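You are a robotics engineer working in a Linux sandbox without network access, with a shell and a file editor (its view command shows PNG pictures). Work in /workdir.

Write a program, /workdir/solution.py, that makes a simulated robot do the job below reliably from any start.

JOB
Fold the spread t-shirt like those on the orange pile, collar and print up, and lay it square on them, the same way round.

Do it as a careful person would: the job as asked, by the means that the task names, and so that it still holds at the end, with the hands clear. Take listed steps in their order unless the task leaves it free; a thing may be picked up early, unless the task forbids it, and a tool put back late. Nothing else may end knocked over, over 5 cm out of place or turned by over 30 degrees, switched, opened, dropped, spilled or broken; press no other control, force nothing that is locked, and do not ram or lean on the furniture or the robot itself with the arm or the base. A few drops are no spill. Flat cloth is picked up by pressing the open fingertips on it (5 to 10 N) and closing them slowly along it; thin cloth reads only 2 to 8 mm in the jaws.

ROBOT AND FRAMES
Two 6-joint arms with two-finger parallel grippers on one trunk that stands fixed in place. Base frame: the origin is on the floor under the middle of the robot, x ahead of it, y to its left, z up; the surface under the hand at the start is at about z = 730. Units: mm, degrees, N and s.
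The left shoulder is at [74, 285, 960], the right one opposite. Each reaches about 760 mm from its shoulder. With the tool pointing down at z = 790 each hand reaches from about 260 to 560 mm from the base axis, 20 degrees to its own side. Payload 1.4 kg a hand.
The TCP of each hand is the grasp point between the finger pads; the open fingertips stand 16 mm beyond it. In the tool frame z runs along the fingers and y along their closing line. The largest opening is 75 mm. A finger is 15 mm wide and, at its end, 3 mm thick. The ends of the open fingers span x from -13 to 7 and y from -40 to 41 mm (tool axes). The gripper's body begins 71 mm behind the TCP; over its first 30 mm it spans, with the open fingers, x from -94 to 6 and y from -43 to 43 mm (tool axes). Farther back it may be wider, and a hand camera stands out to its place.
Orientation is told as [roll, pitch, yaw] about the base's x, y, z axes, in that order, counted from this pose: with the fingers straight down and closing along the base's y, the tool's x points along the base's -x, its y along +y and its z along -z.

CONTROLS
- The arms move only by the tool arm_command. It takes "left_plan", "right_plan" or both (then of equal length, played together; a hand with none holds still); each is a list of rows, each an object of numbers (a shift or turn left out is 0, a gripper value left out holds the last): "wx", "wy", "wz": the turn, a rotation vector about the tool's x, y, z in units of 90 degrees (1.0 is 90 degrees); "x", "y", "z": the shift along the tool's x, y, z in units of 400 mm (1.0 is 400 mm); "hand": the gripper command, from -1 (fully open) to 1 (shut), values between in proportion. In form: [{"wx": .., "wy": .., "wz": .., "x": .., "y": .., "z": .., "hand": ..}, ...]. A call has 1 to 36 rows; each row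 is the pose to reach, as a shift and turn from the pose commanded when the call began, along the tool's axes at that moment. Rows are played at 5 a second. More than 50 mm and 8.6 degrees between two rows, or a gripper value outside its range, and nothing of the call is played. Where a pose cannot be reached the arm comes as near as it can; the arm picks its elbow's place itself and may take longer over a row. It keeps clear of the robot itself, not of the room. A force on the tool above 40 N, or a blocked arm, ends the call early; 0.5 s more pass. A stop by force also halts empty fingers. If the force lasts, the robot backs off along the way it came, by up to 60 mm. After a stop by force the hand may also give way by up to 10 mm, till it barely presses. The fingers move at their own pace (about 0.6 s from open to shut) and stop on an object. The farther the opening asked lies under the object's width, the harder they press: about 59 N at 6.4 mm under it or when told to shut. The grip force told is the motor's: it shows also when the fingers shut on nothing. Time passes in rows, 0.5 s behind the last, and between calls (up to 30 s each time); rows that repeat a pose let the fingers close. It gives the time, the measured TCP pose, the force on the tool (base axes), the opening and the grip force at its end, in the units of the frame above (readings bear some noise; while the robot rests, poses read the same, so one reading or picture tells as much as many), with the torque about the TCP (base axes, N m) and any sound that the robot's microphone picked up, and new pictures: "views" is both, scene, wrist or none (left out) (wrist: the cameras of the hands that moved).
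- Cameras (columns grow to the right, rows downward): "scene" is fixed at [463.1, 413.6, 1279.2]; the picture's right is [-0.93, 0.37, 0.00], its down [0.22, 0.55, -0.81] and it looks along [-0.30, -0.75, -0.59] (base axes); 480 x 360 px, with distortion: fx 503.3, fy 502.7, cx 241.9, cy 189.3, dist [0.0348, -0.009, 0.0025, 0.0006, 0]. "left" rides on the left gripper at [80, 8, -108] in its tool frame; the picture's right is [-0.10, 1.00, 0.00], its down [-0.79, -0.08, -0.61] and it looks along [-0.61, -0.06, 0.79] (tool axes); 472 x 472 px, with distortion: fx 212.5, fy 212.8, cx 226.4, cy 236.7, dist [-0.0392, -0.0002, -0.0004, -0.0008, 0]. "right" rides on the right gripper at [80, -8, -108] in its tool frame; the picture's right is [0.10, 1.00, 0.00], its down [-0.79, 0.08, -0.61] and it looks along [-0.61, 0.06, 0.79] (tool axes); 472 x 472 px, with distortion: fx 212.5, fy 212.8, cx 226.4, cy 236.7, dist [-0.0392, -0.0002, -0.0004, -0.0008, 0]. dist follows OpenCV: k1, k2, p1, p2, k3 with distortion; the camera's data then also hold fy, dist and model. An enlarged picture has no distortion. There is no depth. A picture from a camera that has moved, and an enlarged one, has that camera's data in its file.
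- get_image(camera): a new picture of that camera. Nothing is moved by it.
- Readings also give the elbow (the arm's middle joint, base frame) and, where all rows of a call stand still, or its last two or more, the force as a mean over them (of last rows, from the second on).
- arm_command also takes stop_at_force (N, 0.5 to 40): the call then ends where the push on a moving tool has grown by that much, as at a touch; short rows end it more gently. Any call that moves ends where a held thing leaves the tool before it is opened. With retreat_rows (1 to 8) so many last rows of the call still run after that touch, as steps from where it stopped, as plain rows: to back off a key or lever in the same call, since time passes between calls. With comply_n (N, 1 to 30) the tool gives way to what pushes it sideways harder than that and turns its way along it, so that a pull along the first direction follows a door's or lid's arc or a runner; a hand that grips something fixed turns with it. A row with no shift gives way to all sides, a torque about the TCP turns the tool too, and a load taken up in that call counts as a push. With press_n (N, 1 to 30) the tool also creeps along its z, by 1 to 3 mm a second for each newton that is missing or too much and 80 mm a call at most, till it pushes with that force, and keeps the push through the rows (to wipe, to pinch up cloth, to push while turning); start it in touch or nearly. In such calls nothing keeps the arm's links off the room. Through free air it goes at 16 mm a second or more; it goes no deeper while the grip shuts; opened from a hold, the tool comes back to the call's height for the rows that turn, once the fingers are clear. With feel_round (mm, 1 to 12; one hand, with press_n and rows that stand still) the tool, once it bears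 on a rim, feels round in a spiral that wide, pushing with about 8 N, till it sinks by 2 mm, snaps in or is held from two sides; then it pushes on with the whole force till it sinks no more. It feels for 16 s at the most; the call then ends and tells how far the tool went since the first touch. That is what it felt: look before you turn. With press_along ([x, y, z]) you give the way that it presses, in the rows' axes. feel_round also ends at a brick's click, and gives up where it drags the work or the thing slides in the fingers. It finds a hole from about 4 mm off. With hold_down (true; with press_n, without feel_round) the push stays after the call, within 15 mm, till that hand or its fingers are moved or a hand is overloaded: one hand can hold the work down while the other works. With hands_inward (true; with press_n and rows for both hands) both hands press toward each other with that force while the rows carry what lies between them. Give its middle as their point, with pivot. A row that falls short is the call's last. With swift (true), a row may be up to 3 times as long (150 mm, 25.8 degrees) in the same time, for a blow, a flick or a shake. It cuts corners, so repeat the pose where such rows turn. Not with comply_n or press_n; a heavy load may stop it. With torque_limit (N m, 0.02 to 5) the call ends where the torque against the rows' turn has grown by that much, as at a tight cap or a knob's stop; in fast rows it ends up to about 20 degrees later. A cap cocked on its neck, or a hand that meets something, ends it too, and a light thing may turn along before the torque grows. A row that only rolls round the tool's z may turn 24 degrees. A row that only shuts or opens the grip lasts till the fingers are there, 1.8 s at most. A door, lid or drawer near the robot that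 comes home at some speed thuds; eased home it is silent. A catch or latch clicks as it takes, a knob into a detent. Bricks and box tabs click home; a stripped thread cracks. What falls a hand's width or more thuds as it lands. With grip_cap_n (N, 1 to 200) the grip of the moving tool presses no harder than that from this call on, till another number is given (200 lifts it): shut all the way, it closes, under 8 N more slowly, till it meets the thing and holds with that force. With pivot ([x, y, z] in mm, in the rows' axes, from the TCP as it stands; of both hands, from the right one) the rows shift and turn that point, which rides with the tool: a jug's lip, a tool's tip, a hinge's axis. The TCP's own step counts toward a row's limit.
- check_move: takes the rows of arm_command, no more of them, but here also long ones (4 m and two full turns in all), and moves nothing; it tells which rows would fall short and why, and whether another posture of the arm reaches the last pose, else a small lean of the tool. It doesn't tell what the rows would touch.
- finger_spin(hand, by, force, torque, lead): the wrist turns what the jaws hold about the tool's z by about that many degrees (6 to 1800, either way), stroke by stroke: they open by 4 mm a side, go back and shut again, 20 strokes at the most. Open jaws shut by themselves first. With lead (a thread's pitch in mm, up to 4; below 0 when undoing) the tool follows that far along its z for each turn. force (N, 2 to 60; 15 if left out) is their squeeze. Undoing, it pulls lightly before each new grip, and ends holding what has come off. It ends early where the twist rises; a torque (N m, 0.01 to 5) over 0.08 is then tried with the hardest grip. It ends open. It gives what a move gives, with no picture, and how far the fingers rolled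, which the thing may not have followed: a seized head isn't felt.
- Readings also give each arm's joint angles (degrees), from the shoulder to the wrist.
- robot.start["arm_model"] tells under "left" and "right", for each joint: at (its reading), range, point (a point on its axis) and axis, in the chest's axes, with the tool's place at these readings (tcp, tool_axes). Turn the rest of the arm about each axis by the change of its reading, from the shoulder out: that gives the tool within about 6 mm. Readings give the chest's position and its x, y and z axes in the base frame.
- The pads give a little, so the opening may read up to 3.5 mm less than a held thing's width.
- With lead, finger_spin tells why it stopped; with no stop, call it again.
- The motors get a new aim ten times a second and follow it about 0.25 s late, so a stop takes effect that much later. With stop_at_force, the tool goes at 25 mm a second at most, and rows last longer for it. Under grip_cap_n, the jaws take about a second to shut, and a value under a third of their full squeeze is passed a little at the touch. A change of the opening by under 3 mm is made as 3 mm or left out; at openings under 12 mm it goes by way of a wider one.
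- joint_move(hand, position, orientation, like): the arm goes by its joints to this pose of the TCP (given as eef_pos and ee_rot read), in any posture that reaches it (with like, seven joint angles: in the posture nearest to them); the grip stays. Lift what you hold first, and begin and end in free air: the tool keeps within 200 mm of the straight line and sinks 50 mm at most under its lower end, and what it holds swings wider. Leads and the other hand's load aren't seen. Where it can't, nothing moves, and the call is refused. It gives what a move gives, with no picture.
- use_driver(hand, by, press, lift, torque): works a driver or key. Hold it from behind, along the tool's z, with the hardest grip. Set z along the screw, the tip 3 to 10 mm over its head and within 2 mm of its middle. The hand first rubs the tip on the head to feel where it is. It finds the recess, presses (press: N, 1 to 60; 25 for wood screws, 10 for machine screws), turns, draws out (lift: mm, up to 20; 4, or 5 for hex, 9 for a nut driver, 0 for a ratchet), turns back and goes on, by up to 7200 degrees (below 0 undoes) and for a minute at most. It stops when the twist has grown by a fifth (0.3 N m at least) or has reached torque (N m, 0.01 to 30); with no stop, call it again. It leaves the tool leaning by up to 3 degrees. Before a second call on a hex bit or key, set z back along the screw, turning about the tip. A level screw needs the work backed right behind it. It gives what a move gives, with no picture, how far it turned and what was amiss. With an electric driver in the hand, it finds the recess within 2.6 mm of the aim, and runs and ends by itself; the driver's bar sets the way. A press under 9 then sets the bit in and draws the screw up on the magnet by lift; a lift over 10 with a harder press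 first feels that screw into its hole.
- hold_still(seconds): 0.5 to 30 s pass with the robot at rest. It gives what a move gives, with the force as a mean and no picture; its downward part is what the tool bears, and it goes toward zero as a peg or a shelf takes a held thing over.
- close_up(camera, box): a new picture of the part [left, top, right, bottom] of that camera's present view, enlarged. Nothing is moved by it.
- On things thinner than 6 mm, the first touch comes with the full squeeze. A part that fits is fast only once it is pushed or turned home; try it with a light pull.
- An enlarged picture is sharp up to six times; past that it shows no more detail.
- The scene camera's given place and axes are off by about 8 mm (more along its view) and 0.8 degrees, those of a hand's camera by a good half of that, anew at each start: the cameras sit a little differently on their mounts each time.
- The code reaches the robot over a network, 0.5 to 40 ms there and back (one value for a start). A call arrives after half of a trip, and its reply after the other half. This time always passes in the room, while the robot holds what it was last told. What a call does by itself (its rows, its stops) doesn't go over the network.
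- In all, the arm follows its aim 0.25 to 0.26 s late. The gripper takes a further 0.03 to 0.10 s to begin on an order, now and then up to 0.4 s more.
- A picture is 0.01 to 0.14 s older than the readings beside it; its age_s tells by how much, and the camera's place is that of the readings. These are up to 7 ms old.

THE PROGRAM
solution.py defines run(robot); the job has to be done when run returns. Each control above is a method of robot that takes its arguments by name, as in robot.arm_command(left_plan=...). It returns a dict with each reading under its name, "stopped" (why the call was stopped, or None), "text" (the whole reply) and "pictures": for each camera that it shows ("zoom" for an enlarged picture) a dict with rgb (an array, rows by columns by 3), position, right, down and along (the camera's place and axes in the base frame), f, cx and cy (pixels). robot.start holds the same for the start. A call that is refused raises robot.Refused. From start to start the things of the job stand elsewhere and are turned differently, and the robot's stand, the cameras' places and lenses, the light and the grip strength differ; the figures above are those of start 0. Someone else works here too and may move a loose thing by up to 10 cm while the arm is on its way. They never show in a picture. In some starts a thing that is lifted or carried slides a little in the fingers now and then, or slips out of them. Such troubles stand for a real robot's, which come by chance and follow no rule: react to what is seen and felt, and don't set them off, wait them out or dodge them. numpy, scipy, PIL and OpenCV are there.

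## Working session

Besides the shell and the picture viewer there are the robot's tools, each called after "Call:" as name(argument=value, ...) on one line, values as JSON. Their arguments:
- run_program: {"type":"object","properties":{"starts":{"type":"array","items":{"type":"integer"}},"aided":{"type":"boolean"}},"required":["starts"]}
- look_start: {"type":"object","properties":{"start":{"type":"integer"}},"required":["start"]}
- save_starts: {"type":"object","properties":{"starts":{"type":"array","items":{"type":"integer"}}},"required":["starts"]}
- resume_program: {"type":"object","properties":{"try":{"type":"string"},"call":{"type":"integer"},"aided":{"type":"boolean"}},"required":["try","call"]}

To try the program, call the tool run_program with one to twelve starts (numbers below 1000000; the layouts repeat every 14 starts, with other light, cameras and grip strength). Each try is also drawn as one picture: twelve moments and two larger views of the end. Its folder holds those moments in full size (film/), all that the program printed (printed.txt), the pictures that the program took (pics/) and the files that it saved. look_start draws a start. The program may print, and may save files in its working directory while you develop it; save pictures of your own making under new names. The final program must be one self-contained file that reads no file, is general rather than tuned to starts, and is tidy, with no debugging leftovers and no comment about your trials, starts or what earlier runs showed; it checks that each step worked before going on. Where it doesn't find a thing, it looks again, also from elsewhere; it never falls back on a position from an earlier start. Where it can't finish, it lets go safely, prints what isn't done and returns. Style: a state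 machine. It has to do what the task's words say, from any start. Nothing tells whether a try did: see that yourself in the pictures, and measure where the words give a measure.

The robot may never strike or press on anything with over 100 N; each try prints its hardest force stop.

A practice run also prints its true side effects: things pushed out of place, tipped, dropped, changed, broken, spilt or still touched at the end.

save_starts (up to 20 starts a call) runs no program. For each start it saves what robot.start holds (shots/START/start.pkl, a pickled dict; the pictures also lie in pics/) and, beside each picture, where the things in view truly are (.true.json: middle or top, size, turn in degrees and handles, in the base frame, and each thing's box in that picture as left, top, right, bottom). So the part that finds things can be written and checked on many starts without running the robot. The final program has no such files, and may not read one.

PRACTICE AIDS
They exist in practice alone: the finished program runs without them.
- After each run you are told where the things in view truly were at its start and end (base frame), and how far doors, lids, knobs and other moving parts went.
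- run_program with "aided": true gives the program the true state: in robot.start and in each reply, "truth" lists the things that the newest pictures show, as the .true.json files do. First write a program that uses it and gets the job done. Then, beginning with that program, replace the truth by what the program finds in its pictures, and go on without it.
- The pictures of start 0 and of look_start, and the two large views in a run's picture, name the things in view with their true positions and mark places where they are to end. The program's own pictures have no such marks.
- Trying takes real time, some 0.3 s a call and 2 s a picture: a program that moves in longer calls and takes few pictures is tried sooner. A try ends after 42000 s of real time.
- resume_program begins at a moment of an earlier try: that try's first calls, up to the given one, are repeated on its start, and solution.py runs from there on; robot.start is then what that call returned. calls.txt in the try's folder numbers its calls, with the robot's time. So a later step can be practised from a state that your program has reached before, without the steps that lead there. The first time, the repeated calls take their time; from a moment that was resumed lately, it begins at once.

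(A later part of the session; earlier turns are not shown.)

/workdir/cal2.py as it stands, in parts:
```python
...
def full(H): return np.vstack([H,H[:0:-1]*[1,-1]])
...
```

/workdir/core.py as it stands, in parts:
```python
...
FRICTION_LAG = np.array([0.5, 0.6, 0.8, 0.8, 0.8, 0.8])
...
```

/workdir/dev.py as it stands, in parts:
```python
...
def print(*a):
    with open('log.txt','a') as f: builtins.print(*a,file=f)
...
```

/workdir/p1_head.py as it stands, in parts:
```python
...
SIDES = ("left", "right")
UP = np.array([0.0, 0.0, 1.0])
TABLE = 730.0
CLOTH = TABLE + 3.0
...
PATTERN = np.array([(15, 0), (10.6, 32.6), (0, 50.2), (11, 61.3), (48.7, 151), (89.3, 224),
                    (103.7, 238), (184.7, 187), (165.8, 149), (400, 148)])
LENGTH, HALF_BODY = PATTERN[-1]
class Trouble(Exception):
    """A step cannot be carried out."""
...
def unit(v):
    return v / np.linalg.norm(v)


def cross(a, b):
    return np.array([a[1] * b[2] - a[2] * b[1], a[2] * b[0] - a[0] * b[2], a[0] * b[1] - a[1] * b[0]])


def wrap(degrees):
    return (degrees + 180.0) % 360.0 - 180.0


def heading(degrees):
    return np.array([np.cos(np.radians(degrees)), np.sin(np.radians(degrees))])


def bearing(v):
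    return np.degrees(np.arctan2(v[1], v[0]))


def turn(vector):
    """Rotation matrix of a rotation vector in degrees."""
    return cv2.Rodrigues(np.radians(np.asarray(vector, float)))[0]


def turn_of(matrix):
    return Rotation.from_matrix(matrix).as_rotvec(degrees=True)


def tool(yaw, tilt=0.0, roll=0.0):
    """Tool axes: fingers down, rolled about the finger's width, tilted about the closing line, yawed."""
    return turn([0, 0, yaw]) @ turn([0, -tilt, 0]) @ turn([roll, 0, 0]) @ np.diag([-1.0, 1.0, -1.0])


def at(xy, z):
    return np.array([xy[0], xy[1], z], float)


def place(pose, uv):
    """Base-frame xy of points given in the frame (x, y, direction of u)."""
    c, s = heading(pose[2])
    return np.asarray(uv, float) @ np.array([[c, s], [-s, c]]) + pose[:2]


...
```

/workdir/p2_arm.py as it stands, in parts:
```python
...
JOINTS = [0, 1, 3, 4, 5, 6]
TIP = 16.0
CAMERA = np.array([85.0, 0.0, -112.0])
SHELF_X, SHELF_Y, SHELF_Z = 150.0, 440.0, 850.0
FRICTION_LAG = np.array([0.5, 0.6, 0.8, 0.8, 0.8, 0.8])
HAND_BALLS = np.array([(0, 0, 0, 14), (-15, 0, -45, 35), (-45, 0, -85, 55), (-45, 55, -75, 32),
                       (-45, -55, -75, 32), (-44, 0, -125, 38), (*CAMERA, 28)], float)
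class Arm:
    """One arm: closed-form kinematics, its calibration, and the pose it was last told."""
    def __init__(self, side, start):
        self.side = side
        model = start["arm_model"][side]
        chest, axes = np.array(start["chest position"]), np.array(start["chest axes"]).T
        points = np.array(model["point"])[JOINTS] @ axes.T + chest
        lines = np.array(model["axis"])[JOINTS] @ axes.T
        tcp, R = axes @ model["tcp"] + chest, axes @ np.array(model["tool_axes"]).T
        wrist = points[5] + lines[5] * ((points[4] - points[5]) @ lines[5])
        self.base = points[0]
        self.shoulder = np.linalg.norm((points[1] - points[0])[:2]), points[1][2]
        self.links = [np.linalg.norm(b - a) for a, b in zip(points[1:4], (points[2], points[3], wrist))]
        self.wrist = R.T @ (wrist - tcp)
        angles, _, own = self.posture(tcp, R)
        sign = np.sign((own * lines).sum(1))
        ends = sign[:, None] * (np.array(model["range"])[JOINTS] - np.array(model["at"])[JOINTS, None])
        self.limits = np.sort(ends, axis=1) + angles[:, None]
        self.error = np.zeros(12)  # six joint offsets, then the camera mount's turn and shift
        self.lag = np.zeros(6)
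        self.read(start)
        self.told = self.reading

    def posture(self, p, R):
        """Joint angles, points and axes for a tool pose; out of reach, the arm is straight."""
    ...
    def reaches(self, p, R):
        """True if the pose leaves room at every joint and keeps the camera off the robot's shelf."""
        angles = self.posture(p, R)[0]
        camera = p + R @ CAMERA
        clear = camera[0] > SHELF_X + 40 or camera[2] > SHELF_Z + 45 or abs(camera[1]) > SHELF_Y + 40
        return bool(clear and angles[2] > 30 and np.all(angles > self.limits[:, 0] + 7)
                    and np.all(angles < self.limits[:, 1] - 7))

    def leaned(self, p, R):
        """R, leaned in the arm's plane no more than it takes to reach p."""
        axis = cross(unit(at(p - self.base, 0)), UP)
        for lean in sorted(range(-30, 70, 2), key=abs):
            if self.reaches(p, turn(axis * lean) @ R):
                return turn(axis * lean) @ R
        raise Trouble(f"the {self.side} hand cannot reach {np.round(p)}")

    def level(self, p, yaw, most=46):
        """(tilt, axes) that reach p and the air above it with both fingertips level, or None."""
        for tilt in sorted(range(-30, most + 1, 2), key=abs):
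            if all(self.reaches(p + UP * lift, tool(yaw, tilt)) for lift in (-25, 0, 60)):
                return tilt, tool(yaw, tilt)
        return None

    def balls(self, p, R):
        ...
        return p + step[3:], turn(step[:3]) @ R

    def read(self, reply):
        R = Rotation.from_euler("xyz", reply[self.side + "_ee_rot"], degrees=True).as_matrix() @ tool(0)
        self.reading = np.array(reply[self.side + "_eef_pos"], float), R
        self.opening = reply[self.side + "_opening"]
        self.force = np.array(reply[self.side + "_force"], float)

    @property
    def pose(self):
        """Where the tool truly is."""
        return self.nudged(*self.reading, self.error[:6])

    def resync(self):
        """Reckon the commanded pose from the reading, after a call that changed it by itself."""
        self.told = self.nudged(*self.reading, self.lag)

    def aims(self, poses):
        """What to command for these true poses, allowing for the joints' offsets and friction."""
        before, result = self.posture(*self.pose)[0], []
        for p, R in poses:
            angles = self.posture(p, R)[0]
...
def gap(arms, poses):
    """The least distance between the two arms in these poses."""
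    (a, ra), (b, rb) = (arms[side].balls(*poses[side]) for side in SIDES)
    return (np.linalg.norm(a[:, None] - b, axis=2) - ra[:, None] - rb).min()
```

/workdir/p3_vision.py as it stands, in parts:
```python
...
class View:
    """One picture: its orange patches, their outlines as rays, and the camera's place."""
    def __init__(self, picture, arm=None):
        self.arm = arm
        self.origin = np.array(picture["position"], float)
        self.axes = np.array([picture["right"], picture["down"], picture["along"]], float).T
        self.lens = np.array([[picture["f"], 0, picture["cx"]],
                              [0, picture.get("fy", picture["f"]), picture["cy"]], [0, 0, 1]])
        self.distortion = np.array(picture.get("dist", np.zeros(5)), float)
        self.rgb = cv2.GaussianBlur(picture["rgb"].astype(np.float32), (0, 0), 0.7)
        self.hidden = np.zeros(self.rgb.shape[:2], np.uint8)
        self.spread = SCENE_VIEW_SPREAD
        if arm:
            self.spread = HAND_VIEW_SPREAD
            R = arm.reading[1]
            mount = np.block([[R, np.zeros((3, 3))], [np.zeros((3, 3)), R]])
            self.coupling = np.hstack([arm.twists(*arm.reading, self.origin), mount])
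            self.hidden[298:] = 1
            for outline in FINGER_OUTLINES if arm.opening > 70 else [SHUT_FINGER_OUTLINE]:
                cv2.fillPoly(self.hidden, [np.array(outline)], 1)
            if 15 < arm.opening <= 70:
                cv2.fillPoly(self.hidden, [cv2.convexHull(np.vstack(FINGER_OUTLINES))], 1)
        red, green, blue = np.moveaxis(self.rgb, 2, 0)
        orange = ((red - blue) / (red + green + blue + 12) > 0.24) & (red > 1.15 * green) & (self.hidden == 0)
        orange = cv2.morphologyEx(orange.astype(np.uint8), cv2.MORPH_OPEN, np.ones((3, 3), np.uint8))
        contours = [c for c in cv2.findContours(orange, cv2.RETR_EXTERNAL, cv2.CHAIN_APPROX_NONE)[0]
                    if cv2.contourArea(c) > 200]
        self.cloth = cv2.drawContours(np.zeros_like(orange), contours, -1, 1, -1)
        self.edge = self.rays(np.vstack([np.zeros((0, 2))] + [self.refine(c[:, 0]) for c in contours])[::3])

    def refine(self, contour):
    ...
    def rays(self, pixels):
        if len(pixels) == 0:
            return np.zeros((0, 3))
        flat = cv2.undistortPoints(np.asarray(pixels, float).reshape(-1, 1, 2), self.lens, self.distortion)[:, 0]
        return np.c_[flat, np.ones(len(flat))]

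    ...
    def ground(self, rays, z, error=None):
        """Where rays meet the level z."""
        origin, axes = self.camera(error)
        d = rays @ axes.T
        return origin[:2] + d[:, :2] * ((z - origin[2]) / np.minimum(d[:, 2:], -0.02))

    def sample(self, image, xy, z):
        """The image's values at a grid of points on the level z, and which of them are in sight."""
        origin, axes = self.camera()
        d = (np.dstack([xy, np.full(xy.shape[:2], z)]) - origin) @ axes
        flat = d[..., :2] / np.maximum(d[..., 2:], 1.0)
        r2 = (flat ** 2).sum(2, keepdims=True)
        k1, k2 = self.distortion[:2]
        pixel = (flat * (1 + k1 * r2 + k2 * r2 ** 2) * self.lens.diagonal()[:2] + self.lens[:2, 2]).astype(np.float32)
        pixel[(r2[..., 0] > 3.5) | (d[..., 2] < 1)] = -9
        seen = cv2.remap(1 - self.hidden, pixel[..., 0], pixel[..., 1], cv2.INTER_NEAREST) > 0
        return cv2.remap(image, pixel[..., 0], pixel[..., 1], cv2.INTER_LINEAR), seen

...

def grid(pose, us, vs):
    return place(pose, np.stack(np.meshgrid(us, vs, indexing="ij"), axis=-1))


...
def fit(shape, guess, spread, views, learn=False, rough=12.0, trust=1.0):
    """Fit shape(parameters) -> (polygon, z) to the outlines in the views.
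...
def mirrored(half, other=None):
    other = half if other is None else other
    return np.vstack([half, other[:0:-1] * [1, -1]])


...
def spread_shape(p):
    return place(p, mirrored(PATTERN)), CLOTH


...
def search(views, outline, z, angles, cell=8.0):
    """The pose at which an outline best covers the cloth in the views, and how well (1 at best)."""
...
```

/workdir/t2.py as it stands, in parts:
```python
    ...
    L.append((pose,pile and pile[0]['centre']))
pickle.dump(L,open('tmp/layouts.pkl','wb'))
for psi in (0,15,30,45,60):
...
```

```bash
cd /workdir && df -h . | tail -1 && python - <<'E'
import re
s=open('p2_arm.py').read()
s=s.replace('''TIP = 16.0
CAMERA = np.array([85.0, 0.0, -112.0])
SHELF_X, SHELF_Y, SHELF_Z = 150.0, 440.0, 850.0
''','''FINGERTIP = np.array([-3.0, 0.0, 16.0])
CAMERA = np.array([85.0, 0.0, -112.0])
SIGHT = unit(np.array([-0.2, 0.0, 1.0]))  # the middle of what a hand camera sees past the fingers
SHELF = np.array([(-500, -440, 0), (150, 440, 850)], float)  # the robot's own stand
''')
s=s.replace('''        """True if the pose leaves room at every joint and keeps the camera off the robot's shelf."""
        angles = self.posture(p, R)[0]
        camera = p + R @ CAMERA
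        clear = camera[0] > SHELF_X + 40 or camera[2] > SHELF_Z + 45 or abs(camera[1]) > SHELF_Y + 40
''','''        """True if the pose leaves room at every joint and keeps the hand off the robot's stand."""
        angles = self.posture(p, R)[0]
        centres = p + HAND_BALLS[:, :3] @ R.T
        clear = np.all(np.linalg.norm(centres - np.clip(centres, *SHELF), axis=1) > HAND_BALLS[:, 3] + 10)
''')
s=s.replace('''    def level(self, p, yaw, most=46):
        """(tilt, axes) that reach p and the air above it with both fingertips level, or None."""
        for tilt in sorted(range(-30, most + 1, 2), key=abs):
            if all(self.reaches(p + UP * lift, tool(yaw, tilt)) for lift in (-25, 0, 60)):
                return tilt, tool(yaw, tilt)
        return None
''','''    def touching(self, tip, yaw, most=46):
        """The most upright pose with both fingertips level at tip and room above it, or None."""
        for tilt in sorted(range(-30, most + 1, 2), key=abs):
            R = tool(yaw, tilt)
            if all(self.reaches(tip - R @ FINGERTIP + UP * lift, R) for lift in (-25, 0, 60)):
                return tip - R @ FINGERTIP, R
        return None

    def holding(self, tip, R):
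        """The pose with the fingertips at tip, leaned from R in the arm's plane no more than it takes."""
        for leaned in self.leanings(tip, R):
            if self.reaches(tip - leaned @ FINGERTIP, leaned):
                return tip - leaned @ FINGERTIP, leaned
        raise Trouble(f"the {self.side} hand cannot reach {np.round(tip)}")

    def viewing(self, point, yaw, distance):
        """A pose from which the hand's camera has the point in plain view."""
        for R in self.leanings(point, tool(yaw)):
            p = point - R @ (SIGHT * distance + CAMERA)
            if self.reaches(p, R):
                return p, R
        raise Trouble(f"the {self.side} camera cannot be brought over {np.round(point)}")
''')
a=s.index('    def leaned(self'); b=s.index('    def touching(')
s=s[:a]+'''    def leanings(self, p, R):
        axis = cross(unit(at(p - self.base, 0)), UP)
        return (turn(axis * lean) @ R for lean in sorted(range(-40, 70, 2), key=abs))

'''+s[b:]
s=s.replace('''        self.lag = np.zeros(6)
        self.read(start)
        self.told = self.reading
''','''        self.lag = np.zeros(6)
        self.read(start)
        self.told = self.goal = self.reading
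''')
s=s.replace('''    def resync(self):''','''    @property
    def tip(self):
        p, R = self.pose
        return p + R @ FINGERTIP

    def resync(self):''')
open('p2_arm.py','w').write(s)
E
cat > p4_motion.py <<'E'

# ---------------------------------------------------------------- motion

OPEN, SHUT = 75.0, 0.0
HOVER = 85.0
PINCH_FORCE = 7.0
PARK = {"left": (np.array([310.0, 430.0, 990.0]), tool(0, 5)), "right": (np.array([310.0, -430.0, 990.0]), tool(0, 5))}


class Interrupted(Exception):
    """A move ended early."""


def raised(pose, lift):
    return pose[0] + UP * lift, pose[1]


def subdivide(starts, routes, step, spin):
    """Rows through the routes' poses, the same number for each hand, none longer than step and spin."""
    paths, last = {side: [] for side in routes}, dict(starts)
    for poses in zip(*routes.values()):
        legs = {side: (p - last[side][0], turn_of(last[side][1].T @ R)) for side, (p, R) in zip(routes, poses)}
        count = max(max(np.linalg.norm(shift) / step, np.linalg.norm(w) / spin) for shift, w in legs.values())
        for side, (shift, w) in legs.items():
            p, R = last[side]
            shares = np.linspace(0, 1, max(1, int(np.ceil(count))) + 1)[1:]
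            paths[side] += [(p + shift * share, R @ turn(w * share)) for share in shares]
        last = dict(zip(routes, poses))
    return paths


class Hands:
    """Both arms, moved through true poses in the base frame."""

    def __init__(self, robot):
        self.robot = robot
        self.arms = {side: Arm(side, robot.start) for side in SIDES}

    def views(self, reply):
        for arm in self.arms.values():
            arm.read(reply)
        return [View(picture, self.arms.get(name)) for name, picture in (reply.get("pictures") or {}).items()]

    def look(self, *cameras):
        return [view for camera in cameras for view in self.views(self.robot.get_image(camera=camera))]

    def send(self, paths, openings=None, **options):
        """Command these poses row by row; an opening is one width or a width for each row."""
        count = len(next(iter(paths.values())))
        for first in range(0, count, 36):
            plans = {side: [self.arms[side].row(*pose) for pose in path[first:first + 36]]
                     for side, path in paths.items()}
            for side, opening in (openings or {}).items():
                for row, width in zip(plans[side], np.broadcast_to(opening, count)[first:]):
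                    row["hand"] = float(1 - 2 * width / OPEN)
            reply = self.robot.arm_command(**{side + "_plan": plan for side, plan in plans.items()}, **options)
            self.views(reply)
            for side, path in paths.items():
                self.arms[side].told = path[first:first + 36][-1]
                if reply["stopped"] or "press_n" in options:
                    self.arms[side].resync()
            if reply["stopped"]:
                for side in paths:
                    self.arms[side].goal = self.arms[side].pose
                raise Interrupted(reply["stopped"])

    def move(self, routes, openings=None, step=42.0, spin=7.5, rest=0):
        """Go through each hand's poses in straight lines."""
        paths = subdivide({side: self.arms[side].goal for side in routes}, routes, step, spin)
        aims = {side: self.arms[side].aims(path + path[-1:] * rest) for side, path in paths.items()}
        for side, route in routes.items():
            self.arms[side].goal = route[-1]
        self.send(subdivide({side: self.arms[side].told for side in routes}, aims, 49.0, 8.4), openings)

    def go(self, poses, openings=None, **pace):
        self.move({side: [pose] for side, pose in poses.items()}, openings, **pace)

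    def settle(self, sides, tolerance=3.0):
        """Correct what the soft joints have left of the last move."""
        arms = [self.arms[side] for side in sides]
        if max(np.linalg.norm(arm.goal[0] - arm.pose[0]) for arm in arms) > tolerance:
            self.go({arm.side: arm.goal for arm in arms})

    def grip(self, openings):
        self.send({side: [self.arms[side].told] * np.size(width) for side, width in openings.items()}, openings)

    def press(self, poses, force):
        """Come down on the cloth from above these poses and press on it."""
        self.go({side: raised(pose, 16) for side, pose in poses.items()}, step=28.0)
        self.settle(poses)
        self.go({side: raised(pose, -2 * force) for side, pose in poses.items()}, step=11.0)
        for side in poses:
            arm = self.arms[side]
            down = [float(value) for value in arm.told[1].T @ -UP]
            self.send({side: [arm.told] * 4}, press_n=force, press_along=down)
            arm.lag[1] += 1.0
            arm.resync()
            arm.goal = poses[side]
E
cat > p5_job.py <<'E'

# ---------------------------------------------------------------- the job

FOLD = 88.0
FLIP_GRIPS = {"left": (370.0, FOLD), "right": (60.0, FOLD)}
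FLIP_OPENING = 50.0
READY_ANGLE = 42.0
WORK_Y = 95.0
HANG = (215.0, 1090.0)
LAY = [(255.0, 1062.0), (400.0, 925.0), (520.0, 805.0), (572.0, 748.0)]
MIDDLE = np.array([185.0, 0.0])
GYRATION = 140.0


def box_shape(p):
    """A rectangle: its middle and direction, its length, width and height."""
    return place(p, np.array([(-1, -1), (1, -1), (1, 1), (-1, 1)]) * p[3:5] / 2), p[5]


def dragged(pose, spots, moves, steps=8):
    """Middle and direction of the spread shirt after a fingertip has dragged each spot by each move."""
    finger, middle = np.array(spots, float), np.tile(place(pose, MIDDLE), (len(spots), 1))
    angle, step = np.full(len(spots), pose[2]), moves / steps
    for _ in range(steps):
        arm = finger - middle
        spin = (arm[:, 0] * step[:, 1] - arm[:, 1] * step[:, 0]) / (GYRATION ** 2 + (arm ** 2).sum(1))
        c, s = np.cos(spin), np.sin(spin)
        finger = finger + step
        middle = finger - np.c_[c * arm[:, 0] - s * arm[:, 1], s * arm[:, 0] + c * arm[:, 1]]
        angle = angle + np.degrees(spin)
    return middle, angle


class Job:
    def __init__(self, robot):
        self.hands = Hands(robot)
        self.arms = self.hands.arms
        self.first = self.hands.views(robot.start)
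        self.shape = self.shirt = self.pile = None

    # ------------------------------------------------------------ seeing

    def look_at(self, sights):
        """Pictures from each hand's (point, yaw, distance)."""
        poses = {side: self.arms[side].viewing(*sight) for side, sight in sights.items()}
        self.hands.go(poses, dict.fromkeys(poses, OPEN), rest=1)
        return self.hands.look(*poses)

    def overview(self, middle, distance=400.0):
        y = float(np.clip(middle[1], -60, 120))
        return self.look_at({"left": (at((middle[0], y + 150), CLOTH), -10, distance),
                             "right": (at((middle[0], y - 150), CLOTH), 10, distance)}) + self.hands.look("scene")

    def find_spread(self, views, angles=range(-180, 180, 6)):
        pose, score = search(views, mirrored(PATTERN), CLOTH, angles)
        pose, _, agree, _ = fit(spread_shape, pose, [40, 40, 10], views, rough=20.0)
        self.note("spread", pose, score, agree)
        self.shape, self.shirt = spread_shape, pose
        return score

    def note(self, *things):
        pass

    def survey(self):
        self.find_spread(self.first)
        middle = place(self.shirt, MIDDLE)
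        x, y = float(np.clip(middle[0], 380, 480)), float(np.clip(middle[1], -60, 120))
        views = self.overview((x, y))
        views += self.look_at({"left": (at((x, y + 130), CLOTH), -70, 340), "right": (at((x, y - 130), CLOTH), 70, 340)})
        views += self.look_at({"left": (at((x + 60, y + 150), CLOTH), 35, 280),
                               "right": (at((x - 40, y - 150), CLOTH), -30, 280)})
        self.shirt, errors, agree, strain = fit(spread_shape, self.shirt, [40, 40, 10], self.first + views, learn=True)
        self.note("calibrated", self.shirt, agree, strain, *errors.values())
        for arm, error in errors.items():
            arm.error = error
            arm.goal = arm.pose
        self.hands.go({"right": PARK["right"]}, rest=1)
        views = self.hands.look("right", "scene")
        outline = box_shape(np.array([0, 0, 0, 200, 180, 0.0]))[0]
        for view in views:
            view.ignore(*spread_shape(self.shirt))
        pose, score = search(views, outline, TABLE + 50, range(0, 180, 15))
        self.pile = np.r_[pose, 200, 180, TABLE + 55]
        self.note("pile", self.pile, score)
        self.measure_pile()
        return "shift"

    def measure_pile(self):
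        views = []
        for yaw, distance in ((0, 330), (-50, 240)):
            views += self.look_at({"right": (at(self.pile, self.pile[5]), yaw, distance)})
        pile, _, agree, _ = fit(box_shape, self.pile, [40, 40, 20, 15, 15, 3], views, rough=25.0)
        ink = views[0].ink(pile)
        quarter = np.round(bearing(ink) / 90)
        pile[2] = wrap(pile[2] + 90 * quarter)
        pile[3:5] = pile[3:5][::-1] if quarter % 2 else pile[3:5]
        self.pile = pile
        self.note("pile", pile, agree, ink)

    def track(self, views, spread=(25, 25, 5)):
        """Fit the shirt's pose anew, its form kept."""
        form = self.shirt[3:]
        pose, _, agree, _ = fit(lambda p: self.shape(np.r_[p, form]), self.shirt[:3], spread, views)
        return np.r_[pose, form], agree

    # ------------------------------------------------------------ handling

    def touches(self, spots, z, shirts=None):
        """Each hand's pose for its (uv, yaw) on the shirt."""
        poses = {}
        for side, (uv, yaw) in spots.items():
            shirt = shirts[side] if shirts else self.shirt
            poses[side] = self.arms[side].touching(at(place(shirt, uv), z), wrap(shirt[2] + yaw))
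        return poses if all(poses.values()) else None

    def approach(self, spots, z, openings, force):
        """Press each hand on its (uv, yaw) of the shirt, checking from just above that it still lies there."""
        poses = self.touches(spots, z)
        if not poses:
            raise Trouble("the shirt lies out of reach")
        self.hands.move({side: [raised(pose, HOVER + 40), raised(pose, HOVER)] for side, pose in poses.items()},
                        dict.fromkeys(poses, OPEN), rest=1)
        views = self.hands.look(*poses)
        shirts = {}
        for side, view in zip(poses, views):
            shirts[side], agree = self.track([view], (7, 7, 1.5))
            self.note("hover", side, shirts[side][:3], agree, place(shirts[side], spots[side][0]) - place(self.shirt, spots[side][0]))
        poses = self.touches(spots, z, shirts) or poses
        self.hands.go({side: raised(pose, 45) for side, pose in poses.items()}, openings)
        self.hands.press(poses, force)
        self.hands.look(*poses)
        return poses

    def pinch(self, openings, slides=None):
        """Close the pressed fingers along the cloth, each hand sliding as told meanwhile."""
        shares = np.linspace(0, 1, 6)[1:]
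        paths = {}
        for side in openings:
            arm, slide = self.arms[side], at(slides[side], 0) if slides else np.zeros(3)
            paths[side] = [(arm.told[0] + slide * share, arm.told[1]) for share in shares]
            arm.goal = arm.goal[0] + slide, arm.goal[1]
        self.hands.send(paths, {side: width * (1 - shares) for side, width in openings.items()})
        self.hands.grip(dict.fromkeys(openings, SHUT))
        self.hands.look(*openings)
        if any(self.arms[side].opening < 1.0 for side in openings):
            raise Trouble("the fingers did not catch the cloth")

    def release(self, sides, opening=45.0, away=(0, 0)):
        self.hands.look(*sides, "scene")
        self.hands.grip(dict.fromkeys(sides, opening))
        goals = {side: self.arms[side].goal for side in sides}
        self.hands.move({side: [self.arms[side].holding(p + R @ FINGERTIP + at(away, lift), R) for lift in (40, 110)]
                         for side, (p, R) in goals.items()}, step=30.0)

    # ------------------------------------------------------------ states

    def ready(self):
        poses = self.touches({side: (uv, 0) for side, uv in FLIP_GRIPS.items()}, CLOTH)
        return bool(poses and gap(self.arms, poses) > 45 and all(R[2, 2] < -0.92 for _, R in poses.values()))

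    def shift(self):
        self.find_spread(self.overview(place(self.shirt, MIDDLE)), self.shirt[2] + np.arange(-60, 61, 6))
        if self.ready():
            return "flip"
        middle = place(self.shirt, MIDDLE)
        goal = np.array([np.clip(middle[0], 445, 470), max(np.clip(middle[1], 0, 100), self.pile[1] + 370)])
        spots = np.array([(u, v) for u in range(75, 366, 48) for v in (-110, -55, 0, 55, 110)], float)
        moves = np.array([heading(a) * d for a in range(0, 360, 10) for d in range(40, 281, 20)])
        uv, move = np.repeat(spots, len(moves), 0), np.tile(moves, (len(spots), 1))
        xy = place(self.shirt, uv)
        ends, angles = dragged(self.shirt, xy, move)
        length = np.linalg.norm(move, axis=1)
        pushing = np.maximum(0, 30 - ((xy - middle) * move).sum(1) / length)
        cost = ((((ends - goal) / [18, 45]) ** 2).sum(1) + (wrap(angles - READY_ANGLE) / 7) ** 2
                + (length / 120) ** 2 + (pushing / 40) ** 2)
        for k in np.argsort(cost)[:400]:
            for side, arm in self.arms.items():
                yaw = bearing(xy[k] + move[k] / 2 - arm.base[:2])
                route = [arm.touching(at(xy[k] + move[k] * share, CLOTH), yaw, 34) for share in (0, 0.5, 1)]
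                if all(route) and min(p[0] for p, _ in route) > 265:
                    self.note("drag", side, uv[k], move[k], ends[k], angles[k], cost[k])
                    self.drag(side, route)
                    self.shirt = np.r_[place(np.r_[ends[k], angles[k]], -MIDDLE), angles[k]]
                    return "shift"
        raise Trouble("the shirt cannot be slid within reach")

    def drag(self, side, route):
        other = SIDES[side == "left"]
        self.hands.go({side: raised(route[0], HOVER), other: PARK[other]}, {side: SHUT})
        self.hands.press({side: route[0]}, 4.0)
        self.hands.move({side: [raised(pose, -10) for pose in route[1:]]}, step=22.0)
        self.hands.go({side: raised(route[-1], HOVER)}, step=35.0)

    def flip(self):
        openings = dict.fromkeys(SIDES, FLIP_OPENING)
        self.approach({side: (uv, 0) for side, uv in FLIP_GRIPS.items()}, CLOTH, openings, PINCH_FORCE)
        self.pinch(openings)
        left, right = (self.arms[side].tip[:2] for side in SIDES)
        middle, angle, half = (left + right) / 2, bearing(left - right), np.linalg.norm(left - right) / 2 + 1.5

        def carry(stations, **pace):
            self.hands.move({side: [self.arms[side].holding(at(xy + sign * half * heading(yaw), z), tool(yaw))
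                                    for xy, z, yaw in stations] for side, sign in zip(SIDES, (1, -1))}, **pace)

        hang = np.array([HANG[0], WORK_Y + 15])
        carry([(middle, 790, angle)], step=25.0)
        carry([(middle + (hang - middle) * share, z, angle + (90 - angle) * spun)
               for share, z, spun in ((0, 900, 0.2), (0.2, 1000, 0.6), (0.5, HANG[1], 0.9), (1, HANG[1], 1))], step=32.0, rest=2)
        self.hands.look("scene")
        carry([(np.array([x, hang[1]]), z, 90) for x, z in LAY], step=27.0)
        self.release(SIDES)
        self.shape = flipped_shape
        self.shirt = np.array([LAY[-1][0] - FOLD, hang[1] - 215, 90, FOLD, FOLD])
        return "side"

    def side(self):
        views = self.overview((400, WORK_Y))
        self.shirt, _, agree, _ = fit(flipped_shape, self.shirt, [30, 30, 8, 15, 15], views, rough=20.0)
        self.note("flipped", self.shirt, agree)
        top, bottom = 180 - self.shirt[3:5]
        grips = {"left": SIDE_HEM, "right": SIDE_SLEEVE}
        openings = {side: grip[2] for side, grip in grips.items()}
        inward = -heading(self.shirt[2] + 90)
        self.approach({side: (grip[:2], 0) for side, grip in grips.items()}, CLOTH, openings, PINCH_FORCE)
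        self.pinch(openings, {side: inward * width / 2 for side, width in openings.items()})
        routes = {}
        for side, (u, v, width) in grips.items():
            fold = top + (bottom - top) * u / LENGTH
            reach = v - fold - SIDE_SLACK[side]
            routes[side] = [self.arms[side].holding(
                at(place(self.shirt, (u, fold + reach * np.cos(a))), CLOTH + 14 * a / np.pi + max(reach, 40) * 0.8 * np.sin(a)),
                tool(self.shirt[2])) for a in np.radians([40, 65, 90, 115, 140, 160, 180])]
        self.hands.move(routes, step=25.0)
        self.release(SIDES, 36.0, inward * 12)
        self.shape, self.shirt = strip_shape, np.r_[self.shirt, top, bottom]
        return "halve"

    def halve(self):
        views = self.overview((470, WORK_Y))
        self.shirt, _, agree, _ = fit(strip_shape, self.shirt, [20, 20, 5, 8, 8, 20, 20], views, rough=20.0)
        self.note("strip", self.shirt, agree)
        top, bottom = (self.shirt[5:7] - self.shirt[3:5]) / 2
        self.hands.go({"right": PARK["right"]})
        u, width = HALVE_GRIP
        self.approach({"left": ((u, bottom), -90)}, CLOTH, {"left": width}, PINCH_FORCE)
        self.pinch({"left": width}, {"left": -heading(self.shirt[2]) * width / 2})
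        reach, arm = u - HALVE_AT - HALVE_SLACK, self.arms["left"]
        self.hands.move({"left": [arm.holding(
            at(place(self.shirt, (HALVE_AT + reach * np.cos(a), bottom + (top - bottom) * a / np.pi)),
               CLOTH + 24 * a / np.pi + reach * 0.75 * np.sin(a)), tool(self.shirt[2] - 90))
            for a in np.radians([25, 45, 65, 90, 115, 140, 160, 180])]}, step=27.0)
        self.hands.settle(["left"])
        self.release(["left"], 40.0, -heading(self.shirt[2]) * 12)
        self.shape = box_shape
        self.shirt = np.r_[place(self.shirt, (HALVE_AT / 2, top)), self.shirt[2], HALVE_AT, 180, TABLE + 12]
        return "carry"

    def carry(self):
        views = self.overview((470, self.shirt[1]), 340.0)
        self.shirt, _, agree, _ = fit(box_shape, self.shirt, [25, 25, 6, 20, 20, 2], views, rough=20.0)
        self.note("bundle", self.shirt, agree)
        self.hands.go({"left": PARK["left"]})
        inset, width = CARRY_GRIP
        arm = self.arms["right"]
        self.approach({"right": ((self.shirt[3] / 2 - inset, 0), -90)}, CLOTH + 3, {"right": width}, PINCH_FORCE)
        self.pinch({"right": width})
        length, yaw, start = self.shirt[3], self.shirt[2] - 90, arm.tip
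        back = -heading(self.shirt[2])
        end_yaw, high = yaw + wrap(self.pile[2] - self.shirt[2] + 90) - 90, self.pile[5] + length + 35
        touch = place(self.pile, (-self.pile[3] / 2 - 25, 0))
        route = [(at(start[:2] + back * 30, 800), yaw), (at(start[:2] + back * 110, 910), yaw),
                 (at(start[:2] + back * 150, high), yaw - 20)]
        route += [(at(route[-1][0][:2] + (touch - route[-1][0][:2]) * share, high), yaw - 20 + (end_yaw - yaw + 20) * share)
                  for share in (0.33, 0.66, 1)]
        self.hands.move({"right": [arm.holding(tip, tool(a)) for tip, a in route]}, step=30.0, rest=2)
        self.hands.look("scene", "right")
        end = self.pile[3] / 2 - CARRY_END
        lay = [(-self.pile[3] / 2 + 5, length - 5), (0, length * 0.62), (end - 35, 55), (end, 20)]
        self.hands.move({"right": [arm.holding(at(place(self.pile, (u, 0)), self.pile[5] + z), tool(end_yaw)) for u, z in lay]},
                        step=22.0)
        self.hands.settle(["right"])
        self.release(["right"], 45.0, heading(self.pile[2]) * 10)
        return "inspect"

    def inspect(self):
        for yaw, distance in ((0, 330), (-50, 240)):
            self.look_at({"right": (at(self.pile, self.pile[5]), yaw, distance)})
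        self.hands.look("scene")
        return None


SIDE_HEM, SIDE_SLEEVE = (372.0, 122.0, 36.0), (128.0, 188.0, 44.0)
SIDE_SLACK = {"left": 0.0, "right": 15.0}
HALVE_GRIP, HALVE_AT, HALVE_SLACK = (370.0, 44.0), 205.0, 15.0
CARRY_GRIP, CARRY_END = (18.0, 60.0), 12.0


def run(robot):
    job, state = Job(robot), "survey"
    while state:
        state = getattr(job, state)()
E
python - <<'E'
s=open('/workdir/p3_vision.py').read()
s=s.replace('''        self.cloth = cv2.drawContours(np.zeros_like(orange), contours, -1, 1, -1)
''','''        self.cloth = cv2.drawContours(np.zeros_like(orange), contours, -1, 1, -1)
        self.printed = cv2.erode(self.cloth, np.ones((7, 7), np.uint8)) & (1 - orange)
''')
a=s.index('    def sample(self'); b=s.index('def grid(')
s=s[:a]+'''    def pixels(self, xy, z):
        """Where points on the level z appear; far off the picture if they are out of view."""
        origin, axes = self.camera()
        d = (np.concatenate([xy, np.full_like(xy[..., :1], z)], axis=-1) - origin) @ axes
        flat = d[..., :2] / np.maximum(d[..., 2:], 1.0)
        r2 = (flat ** 2).sum(-1, keepdims=True)
        k1, k2 = self.distortion[:2]
        pixel = flat * (1 + k1 * r2 + k2 * r2 ** 2) * self.lens.diagonal()[:2] + self.lens[:2, 2]
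        pixel[(r2[..., 0] > 3.5) | (d[..., 2] < 1)] = -9
        return pixel.astype(np.float32)

    def sample(self, image, xy, z):
        """The image's values at a grid of points on the level z, and which of them are in sight."""
        pixel = self.pixels(xy, z)
        return tuple(cv2.remap(layer, pixel[..., 0], pixel[..., 1], cv2.INTER_NEAREST)
                     for layer in (image, 1 - self.hidden))

    def evidence(self, xy, z):
        """1 where the grid shows cloth, -1 where it shows something else, 0 where it is hidden."""
        cloth, seen = self.sample(self.cloth, xy, z)
        return (2.0 * cloth - 1) * seen

    def ignore(self, polygon, z):
        """Forget the cloth that lies within or close to a polygon."""
        rows, columns = np.nonzero(self.cloth)
        outline = polygon.astype(np.float32)
        points = self.ground(self.rays(np.c_[columns, rows]), z)
        near = np.array([cv2.pointPolygonTest(outline, (float(x), float(y)), True) > -25 for x, y in points], bool)
        self.cloth[rows[near], columns[near]] = 0

    def ink(self, box):
        """The middle of the print on a folded shirt, in that box's own frame."""
        us, vs = (np.arange(-half + 12, half - 12, 1.5) for half in box[3:5] / 2)
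        i, j = np.nonzero(self.sample(self.printed, grid(box, us, vs), box[5])[0])
        return np.array([us[i].mean(), vs[j].mean()]) if len(i) > 30 else np.zeros(2)


'''+s[b:]
open('/workdir/p3_vision.py','w').write(s)
E
cat > build.sh <<'E'
cat p1_head.py p2_arm.py p3_vision.py p4_motion.py p5_job.py > core.py
E
sh build.sh; python -c "import core"; grep -n "told\|opening" runs/005_start7/calls.txt | head -3; python - <<'E'
import pickle
r=pickle.load(open('/workdir/runs/005_start7/rep_09_look.pkl','rb')); print(r.keys()); print(r['pictures']['left'].keys())
st=pickle.load(open('/workdir/shots/0/start.pkl','rb')); print(st.keys(), st['pictures'].keys())
E
```

```text
/dev/vda        252G  1.9G   80G   3% /
dict_keys(['stopped', 'text', 'time_s', 'left_eef_pos', 'left_ee_rot', 'left_force', 'left_wrist_torque', 'left_opening', 'left_grip_force', 'left_joint angles', 'left_elbow', 'right_eef_pos', 'right_ee_rot', 'right_force', 'right_wrist_torque', 'right_opening', 'right_grip_force', 'right_joint angles', 'right_elbow', "left joints allow a turn about the tool's z of", "right joints allow a turn about the tool's z of", 'chest position', 'chest axes', 'truth', 'pictures'])
dict_keys(['position', 'right', 'down', 'along', 'f', 'cx', 'cy', 'fy', 'dist', 'model', 'age_s', 'rgb'])
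dict_keys(['stopped', 'text', 'time_s', 'left_eef_pos', 'left_ee_rot', 'left_force', 'left_wrist_torque', 'left_opening', 'left_grip_force', 'left_joint angles', 'left_elbow', 'right_eef_pos', 'right_ee_rot', 'right_force', 'right_wrist_torque', 'right_opening', 'right_grip_force', 'right_joint angles', 'right_elbow', 'chest position', 'chest axes', 'pictures', 'arm_model']) dict_keys(['scene', 'right', 'left'])
```

```bash
cd /workdir && python - <<'E'
s=open('p5_job.py').read()
s=s.replace("yaw + wrap(self.pile[2] - self.shirt[2] + 90) - 90,","yaw + wrap(self.pile[2] - self.shirt[2] - 180),")
open('p5_job.py','w').write(s)
E
cat > mock.py <<'E'
import pickle,sys,copy,traceback
import core
from core import *
np.set_printoptions(precision=0,suppress=True,linewidth=200)
L=pickle.load(open('tmp/layouts.pkl','rb'))
class Refused(Exception): pass
class Mock:
    Refused=Refused
    def __init__(s,k):
        s.start=pickle.load(open(f'shots/{k}/start.pkl','rb')); s.arms={h:Arm(h,s.start) for h in SIDES}
        s.pose={h:s.arms[h].reading for h in SIDES}; s.op={h:75. for h in SIDES}; s.t=0; s.pile=np.r_[L[k][1][:2],180,199,180,785.]
        s.mount={}
        for h in SIDES:
            pic=s.start['pictures'][h]; p,R=s.pose[h]
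            s.mount[h]=(R.T@(np.array(pic['position'])-p),R.T@np.array([pic['right'],pic['down'],pic['along']]).T)
        s.job=None; s.truth=L[k][0]; s.state='survey'; s.stats={}; s.calls=0; s.pics=0
    def reply(s,cams=()):
        r={'stopped':None,'text':'','time_s':s.t,'pictures':{}}
        for h in SIDES:
            p,R=s.pose[h]; r[h+'_eef_pos']=p; r[h+'_ee_rot']=Rotation.from_matrix(R@tool(0).T).as_euler('xyz',degrees=True)
            r[h+'_opening']=max(s.op[h],3.); r[h+'_force']=[0,0,0]; r[h+'_grip_force']=10
        for c in cams:
            s.pics+=1
            pic=dict(s.start['pictures'][c]); img=np.full_like(pic['rgb'],150)
            if c in SIDES:
                p,R=s.pose[c]; A=R@s.mount[c][1]; pic.update(position=p+R@s.mount[c][0],right=A[:,0],down=A[:,1],along=A[:,2])
            pic['rgb']=img; v=View(pic)
            u=np.mgrid[:img.shape[0],:img.shape[1]][::-1].reshape(2,-1).T; key=(c,)
            if key not in s.__dict__.setdefault('rays',{}): s.rays[key]=v.rays(u)
            shirt=spread_shape(s.truth) if s.state=='survey' else s.job.shape(s.job.shirt)
            ink=(place(s.pile,[(10,-50),(55,-50),(55,50),(10,50)]),785)
            for (poly,z),col in ((shirt,(220,120,50)),(box_shape(s.pile),(220,120,50)),(ink,(90,70,140))):
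                g=v.ground(s.rays[key],z); M=np.zeros((2400,2400),np.uint8); cv2.fillPoly(M,[np.round((poly+[200,1200]-0.5)*8).astype(np.int32)],1,shift=3)
                gi=np.clip(g+[200,1200],0,2399).astype(int); img.reshape(-1,3)[M[gi[:,1],gi[:,0]]>0]=col
            r['pictures'][c]=pic
        return r
    def get_image(s,camera): return s.reply([camera])
    def hold_still(s,seconds): s.t+=seconds; return s.reply()
    def arm_command(s,left_plan=None,right_plan=None,views=None,**kw):
        plans={h:p for h,p in zip(SIDES,(left_plan,right_plan)) if p}; base=dict(s.pose); n=len(next(iter(plans.values()))); assert n<=36 and all(len(p)==n for p in plans.values())
        st=s.stats.setdefault(s.state,dict(gap=999,bad=0,t=0)); st['t']+=n*.2+.5; s.calls+=1
        for i in range(n):
            for h,pl in plans.items():
                r=pl[i]; p,R=base[h]; q=(p+R@np.array([r['x'],r['y'],r['z']])*400,R@turn(np.array([r['wx'],r['wy'],r['wz']])*90))
                assert np.linalg.norm(q[0]-s.pose[h][0])<50 and np.linalg.norm(turn_of(q[1].T@s.pose[h][1]))<8.6
                s.pose[h]=q; s.op[h]=(1-r['hand'])*37.5 if 'hand' in r else s.op[h]
                a=s.arms[h].posture(*q)[0]; lim=s.arms[h].limits; c=q[0]+HAND_BALLS[:,:3]@q[1].T
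                if a[2]<15 or np.any(a<lim[:,0]+1) or np.any(a>lim[:,1]-1) or np.any(np.linalg.norm(c-np.clip(c,*SHELF),axis=1)<HAND_BALLS[:,3]):
                    st['bad']+=1; st['eg']=(h,q[0].round().tolist(),a.round().tolist())
            st['gap']=min(st['gap'],round(gap(s.arms,s.pose)))
        s.t+=n*.2+.5
        return s.reply({'wrist':list(plans),'both':list(plans)+['scene'],'scene':['scene']}.get(views,()))
core.FRICTION_LAG[:]=0.01
core.Arm.resync=lambda self: setattr(self,'told',self.reading)
for k in map(int,sys.argv[2:] or range(14)):
    m=Mock(k); job=m.job=Job(m); state='survey'
    if sys.argv[1]=='v': job.note=lambda *a: print('   ',*a)
    try:
        n=0
        while state and n<14: m.state=state; state=job.step(state) if hasattr(job,'step') else getattr(job,state)(); n+=1
    except Trouble as e: print('TROUBLE',m.state,e)
    print(k,'t=%.0f calls %d pics %d'%(m.t,m.calls,m.pics),' '.join(f"{n}:{v['gap']}"+(f"!{v['bad']}{v['eg']}" if v['bad'] else '') for n,v in m.stats.items()))
E
sh build.sh; time python mock.py v 0 && python mock.py q
```

```text
    spread [229. -16.  -8.] 0.8450568 [1. 1. 1.]
    calibrated [230. -22.  -6.] [1. 1. 1. 1. 1. 1. 1. 1. 1. 1.] 88.62363673605516 [ 1.  0. -1. -1.  1.  1.  0.  1.  0.  0. -1. -0.] [ 1.  0.  0. -1.  0.  0.  0. -0.  0.  1.  1.  0.]
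    pile [ 312. -522.    0.  200.  180.  785.] 0.9384164
    pile [ 315. -521. -180.  199.  180.  785.] [1. 1.] [-32.  -1.]
    spread [233. -20.  -6.] 0.91442466 [1. 1. 1.]
    drag left [363.  55.] [-35. 197.] [440.  55.] 30.687325452588063 7.412083210876673
    spread [283. -36.  31.] 0.90719336 [1. 1. 1.]
    hover left [288. -35.  31.] [1.] [3. 3.]
    hover right [281. -32.  31.] [1.] [-3.  4.]
TROUBLE flip the left hand cannot reach [ 215.  269. 1090.]
0 t=38 calls 23 pics 23 survey:43 shift:151 flip:67
TROUBLE flip the left hand cannot reach [ 215.  269. 1090.]
0 t=38 calls 23 pics 23 survey:43 shift:151 flip:67
TROUBLE flip the left hand cannot reach [ 215.  268. 1090.]
1 t=38 calls 23 pics 23 survey:60 shift:165 flip:68!1('right', [307.0, 122.0, 875.0], [58.0, 65.0, 14.0, 96.0, 3.0, 26.0])
TROUBLE flip the left hand cannot reach [ 215.  270. 1090.]
2 t=38 calls 23 pics 23 survey:45 shift:158 flip:78
TROUBLE flip the left hand cannot reach [ 215.  269. 1090.]
3 t=40 calls 23 pics 23 survey:72 shift:166 flip:49
TROUBLE flip the left hand cannot reach [ 215.  269. 1090.]
4 t=38 calls 23 pics 23 survey:43 shift:154 flip:83!1('left', [534.0, 218.0, 875.0], [-7.0, 66.0, 13.0, 100.0, -1.0, -43.0])
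TROUBLE flip the left hand cannot reach [ 215.  269. 1090.]
5 t=39 calls 23 pics 23 survey:72 shift:166 flip:67
TROUBLE flip the left hand cannot reach [ 215.  268. 1090.]
6 t=39 calls 23 pics 23 survey:81 shift:165 flip:54!1('left', [585.0, 164.0, 871.0], [-16.0, 68.0, 9.0, 88.0, -14.0, -43.0])
TROUBLE flip the left hand cannot reach [ 215.  264. 1090.]
7 t=38 calls 23 pics 23 survey:51 shift:155 flip:58
TROUBLE flip the left hand cannot reach [ 215.  266. 1090.]
8 t=38 calls 23 pics 23 survey:53 shift:153 flip:50!1('left', [565.0, 254.0, 874.0], [-5.0, 68.0, 9.0, 95.0, -5.0, -30.0])
TROUBLE flip the left hand cannot reach [ 215.  266. 1090.]
9 t=37 calls 23 pics 23 survey:43 shift:155 flip:86
TROUBLE flip the left hand cannot reach [ 215.  266. 1090.]
10 t=37 calls 23 pics 23 survey:58 shift:156 flip:87!1('left', [550.0, 201.0, 873.0], [-9.0, 66.0, 14.0, 96.0, -4.0, -46.0])
TROUBLE flip the left hand cannot reach [ 215.  268. 1090.]
11 t=63 calls 37 pics 29 survey:69 shift:141 flip:87
TROUBLE flip the left hand cannot reach [ 215.  266. 1090.]
12 t=38 calls 23 pics 23 survey:40 shift:149 flip:55!2('right', [282.0, 116.0, 875.0], [59.0, 66.0, 13.0, 101.0, -0.0, 31.0])
TROUBLE flip the left hand cannot reach [ 215.  266. 1090.]
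13 t=37 calls 23 pics 23 survey:37 shift:146 flip:80!1('left', [550.0, 176.0, 874.0], [-13.0, 66.0, 12.0, 96.0, -6.0, -48.0])
real	0m2.145s
user	0m3.555s
sys	0m0.219s
```

```bash
cd /workdir && cat > t3.py <<'E'
import pickle
from core import *
st=pickle.load(open('shots/0/start.pkl','rb')); A={h:Arm(h,st) for h in SIDES}
print(A['left'].limits.round(),A['left'].links,A['left'].shoulder,A['left'].wrist)
def lean(h,tip,yaw):
    try: p,R=A[h].holding(np.array(tip,float),tool(yaw)); return '%3d'%np.degrees(np.arccos(-R[2,2]))
    except Trouble: return '  -'
for z in (1090,1060):
  for yaw in (90,75):
    print('z',z,'yaw',yaw,'left y=180..330 | right y=-130..20')
    for x in (200,215,230,250,280,320):
        print(x,' '.join(lean('left',(x,y,z),yaw) for y in range(180,331,30)),'|',' '.join(lean('right',(x,y,z),yaw) for y in range(-130,21,30)))
print('lay end'); 
for x in (540,570,600): print(x,' '.join(lean('left',(x,y,748),90) for y in range(180,331,30)),'|',' '.join(lean('right',(x,y,748),90) for y in range(-130,21,30)))
def tl(h,tip,yaw):
    r=A[h].touching(np.array(tip,float),yaw); return '%3d'%np.degrees(np.arccos(-r[1][2,2])) if r else '  -'
print('carry pick right, y=30..150 ; halve end left y=-150..-30')
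for x in (430,460,490,520): print(x,' '.join(tl('right',(x,y,736),0) for y in range(30,151,30)),'|',' '.join(lean('left',(x,y,757),0) for y in range(-150,-29,30)))
print('pile: near edge z805 / far edge z1020, y=-521..-321')
for px in (312,362,412): print(px,' '.join(lean('right',(px-88,y,805),-90) for y in range(-521,-320,50)),'|',' '.join(lean('right',(px+125,y,1020),-90) for y in range(-521,-320,50)))
E
python t3.py
```

```text
[[-173.  148.]
 [ -88.  118.]
 [ -12.  161.]
 [ -74.  102.]
 [ -88.   88.]
 [-118.  118.]] [np.float64(264.0182221054084), np.float64(252.18965120317208), np.float64(73.978982236296)] (np.float64(19.952946241074304), np.float64(960.2)) [-4.39618171e+01 -5.05907053e-02 -1.66308032e+02]
z 1090 yaw 90 left y=180..330 | right y=-130..20
200  36   -   -   -   -   - |  27  25  24  24  24  24
215  32  38   -   -   -   - |  25  24  24  24  24  24
230  30  34  36  40  38  36 |  25  24  24  24  24  24
250  27  29  31  31  32  31 |  24  24  24  24  24  24
280  24  25  25  27  27  27 |  24  24  24  24  24  25
320  21  21  24  24  23  24 |  21  24  24  24  25  25
z 1090 yaw 75 left y=180..330 | right y=-130..20
200  36   -   -   -   -   - |  27  25  24  24  24  24
215  32  36   -   -   -  40 |  25  25  24  24  24  24
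230  30  32  36  36  36  36 |  25  24  24  24  24  25
250  27  29  29  31  32  31 |  24  24  24  24  24  25
280  24  25  25  27  27  27 |  24  24  24  24  24  25
320  21  21  24  24  23  24 |  24  24  24  24  25  27
z 1060 yaw 90 left y=180..330 | right y=-130..20
200  28  38   -   -   -   - |  19  18  18  18  18  18
215  25  29  34   -   -  34 |  20  17  18  18  18  19
230  24  25  27  29  29  27 |  18  17  18  18  18  19
250  19  21  24  25  25  24 |  18  18  17  18  18  20
280  17  20  19  19  20  19 |  18  18  18  18  20  19
320  15  15  15  17  18  18 |  15  18  18  18  19  21
z 1060 yaw 75 left y=180..330 | right y=-130..20
200  28  34   -   -   -   - |  19  18  18  18  18  20
215  25  27  32  34  34  32 |  20  17  18  18  18  19
230  21  25  27  27  27  27 |  18  17  18  18  18  19
250  19  21  24  24  24  24 |  18  18  17  18  18  20
280  17  18  19  19  20  19 |  18  18  18  18  20  19
320  15  15  18  17  18  18 |  18  18  18  19  19  21
lay end
540   0   0   0   0   0   0 |   1   6   7  11  15  19
570   0   0   0   0   0   0 |   7  11  14  18  21  25
600   7   6   6   6   6   7 |  15  18  19  24  27  31
carry pick right, y=30..150 ; halve end left y=-150..-30
430   6  11  19  27  36 |  21  18  11   7   4
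460  11  18  25  34  42 |  25  21  18  11   7
490  19  24  32  40   - |  32  25  21  18  14
520  25  32  38  46   - |  36  32  27  24  19
pile: near edge z805 / far edge z1020, y=-521..-321
312   0   0   0   0   0 |  15  14  11  10  10
362   0   0   0   0   0 |  19  18  15  14  14
412   0   0   0   0   0 |  27  24  21  18  18
```

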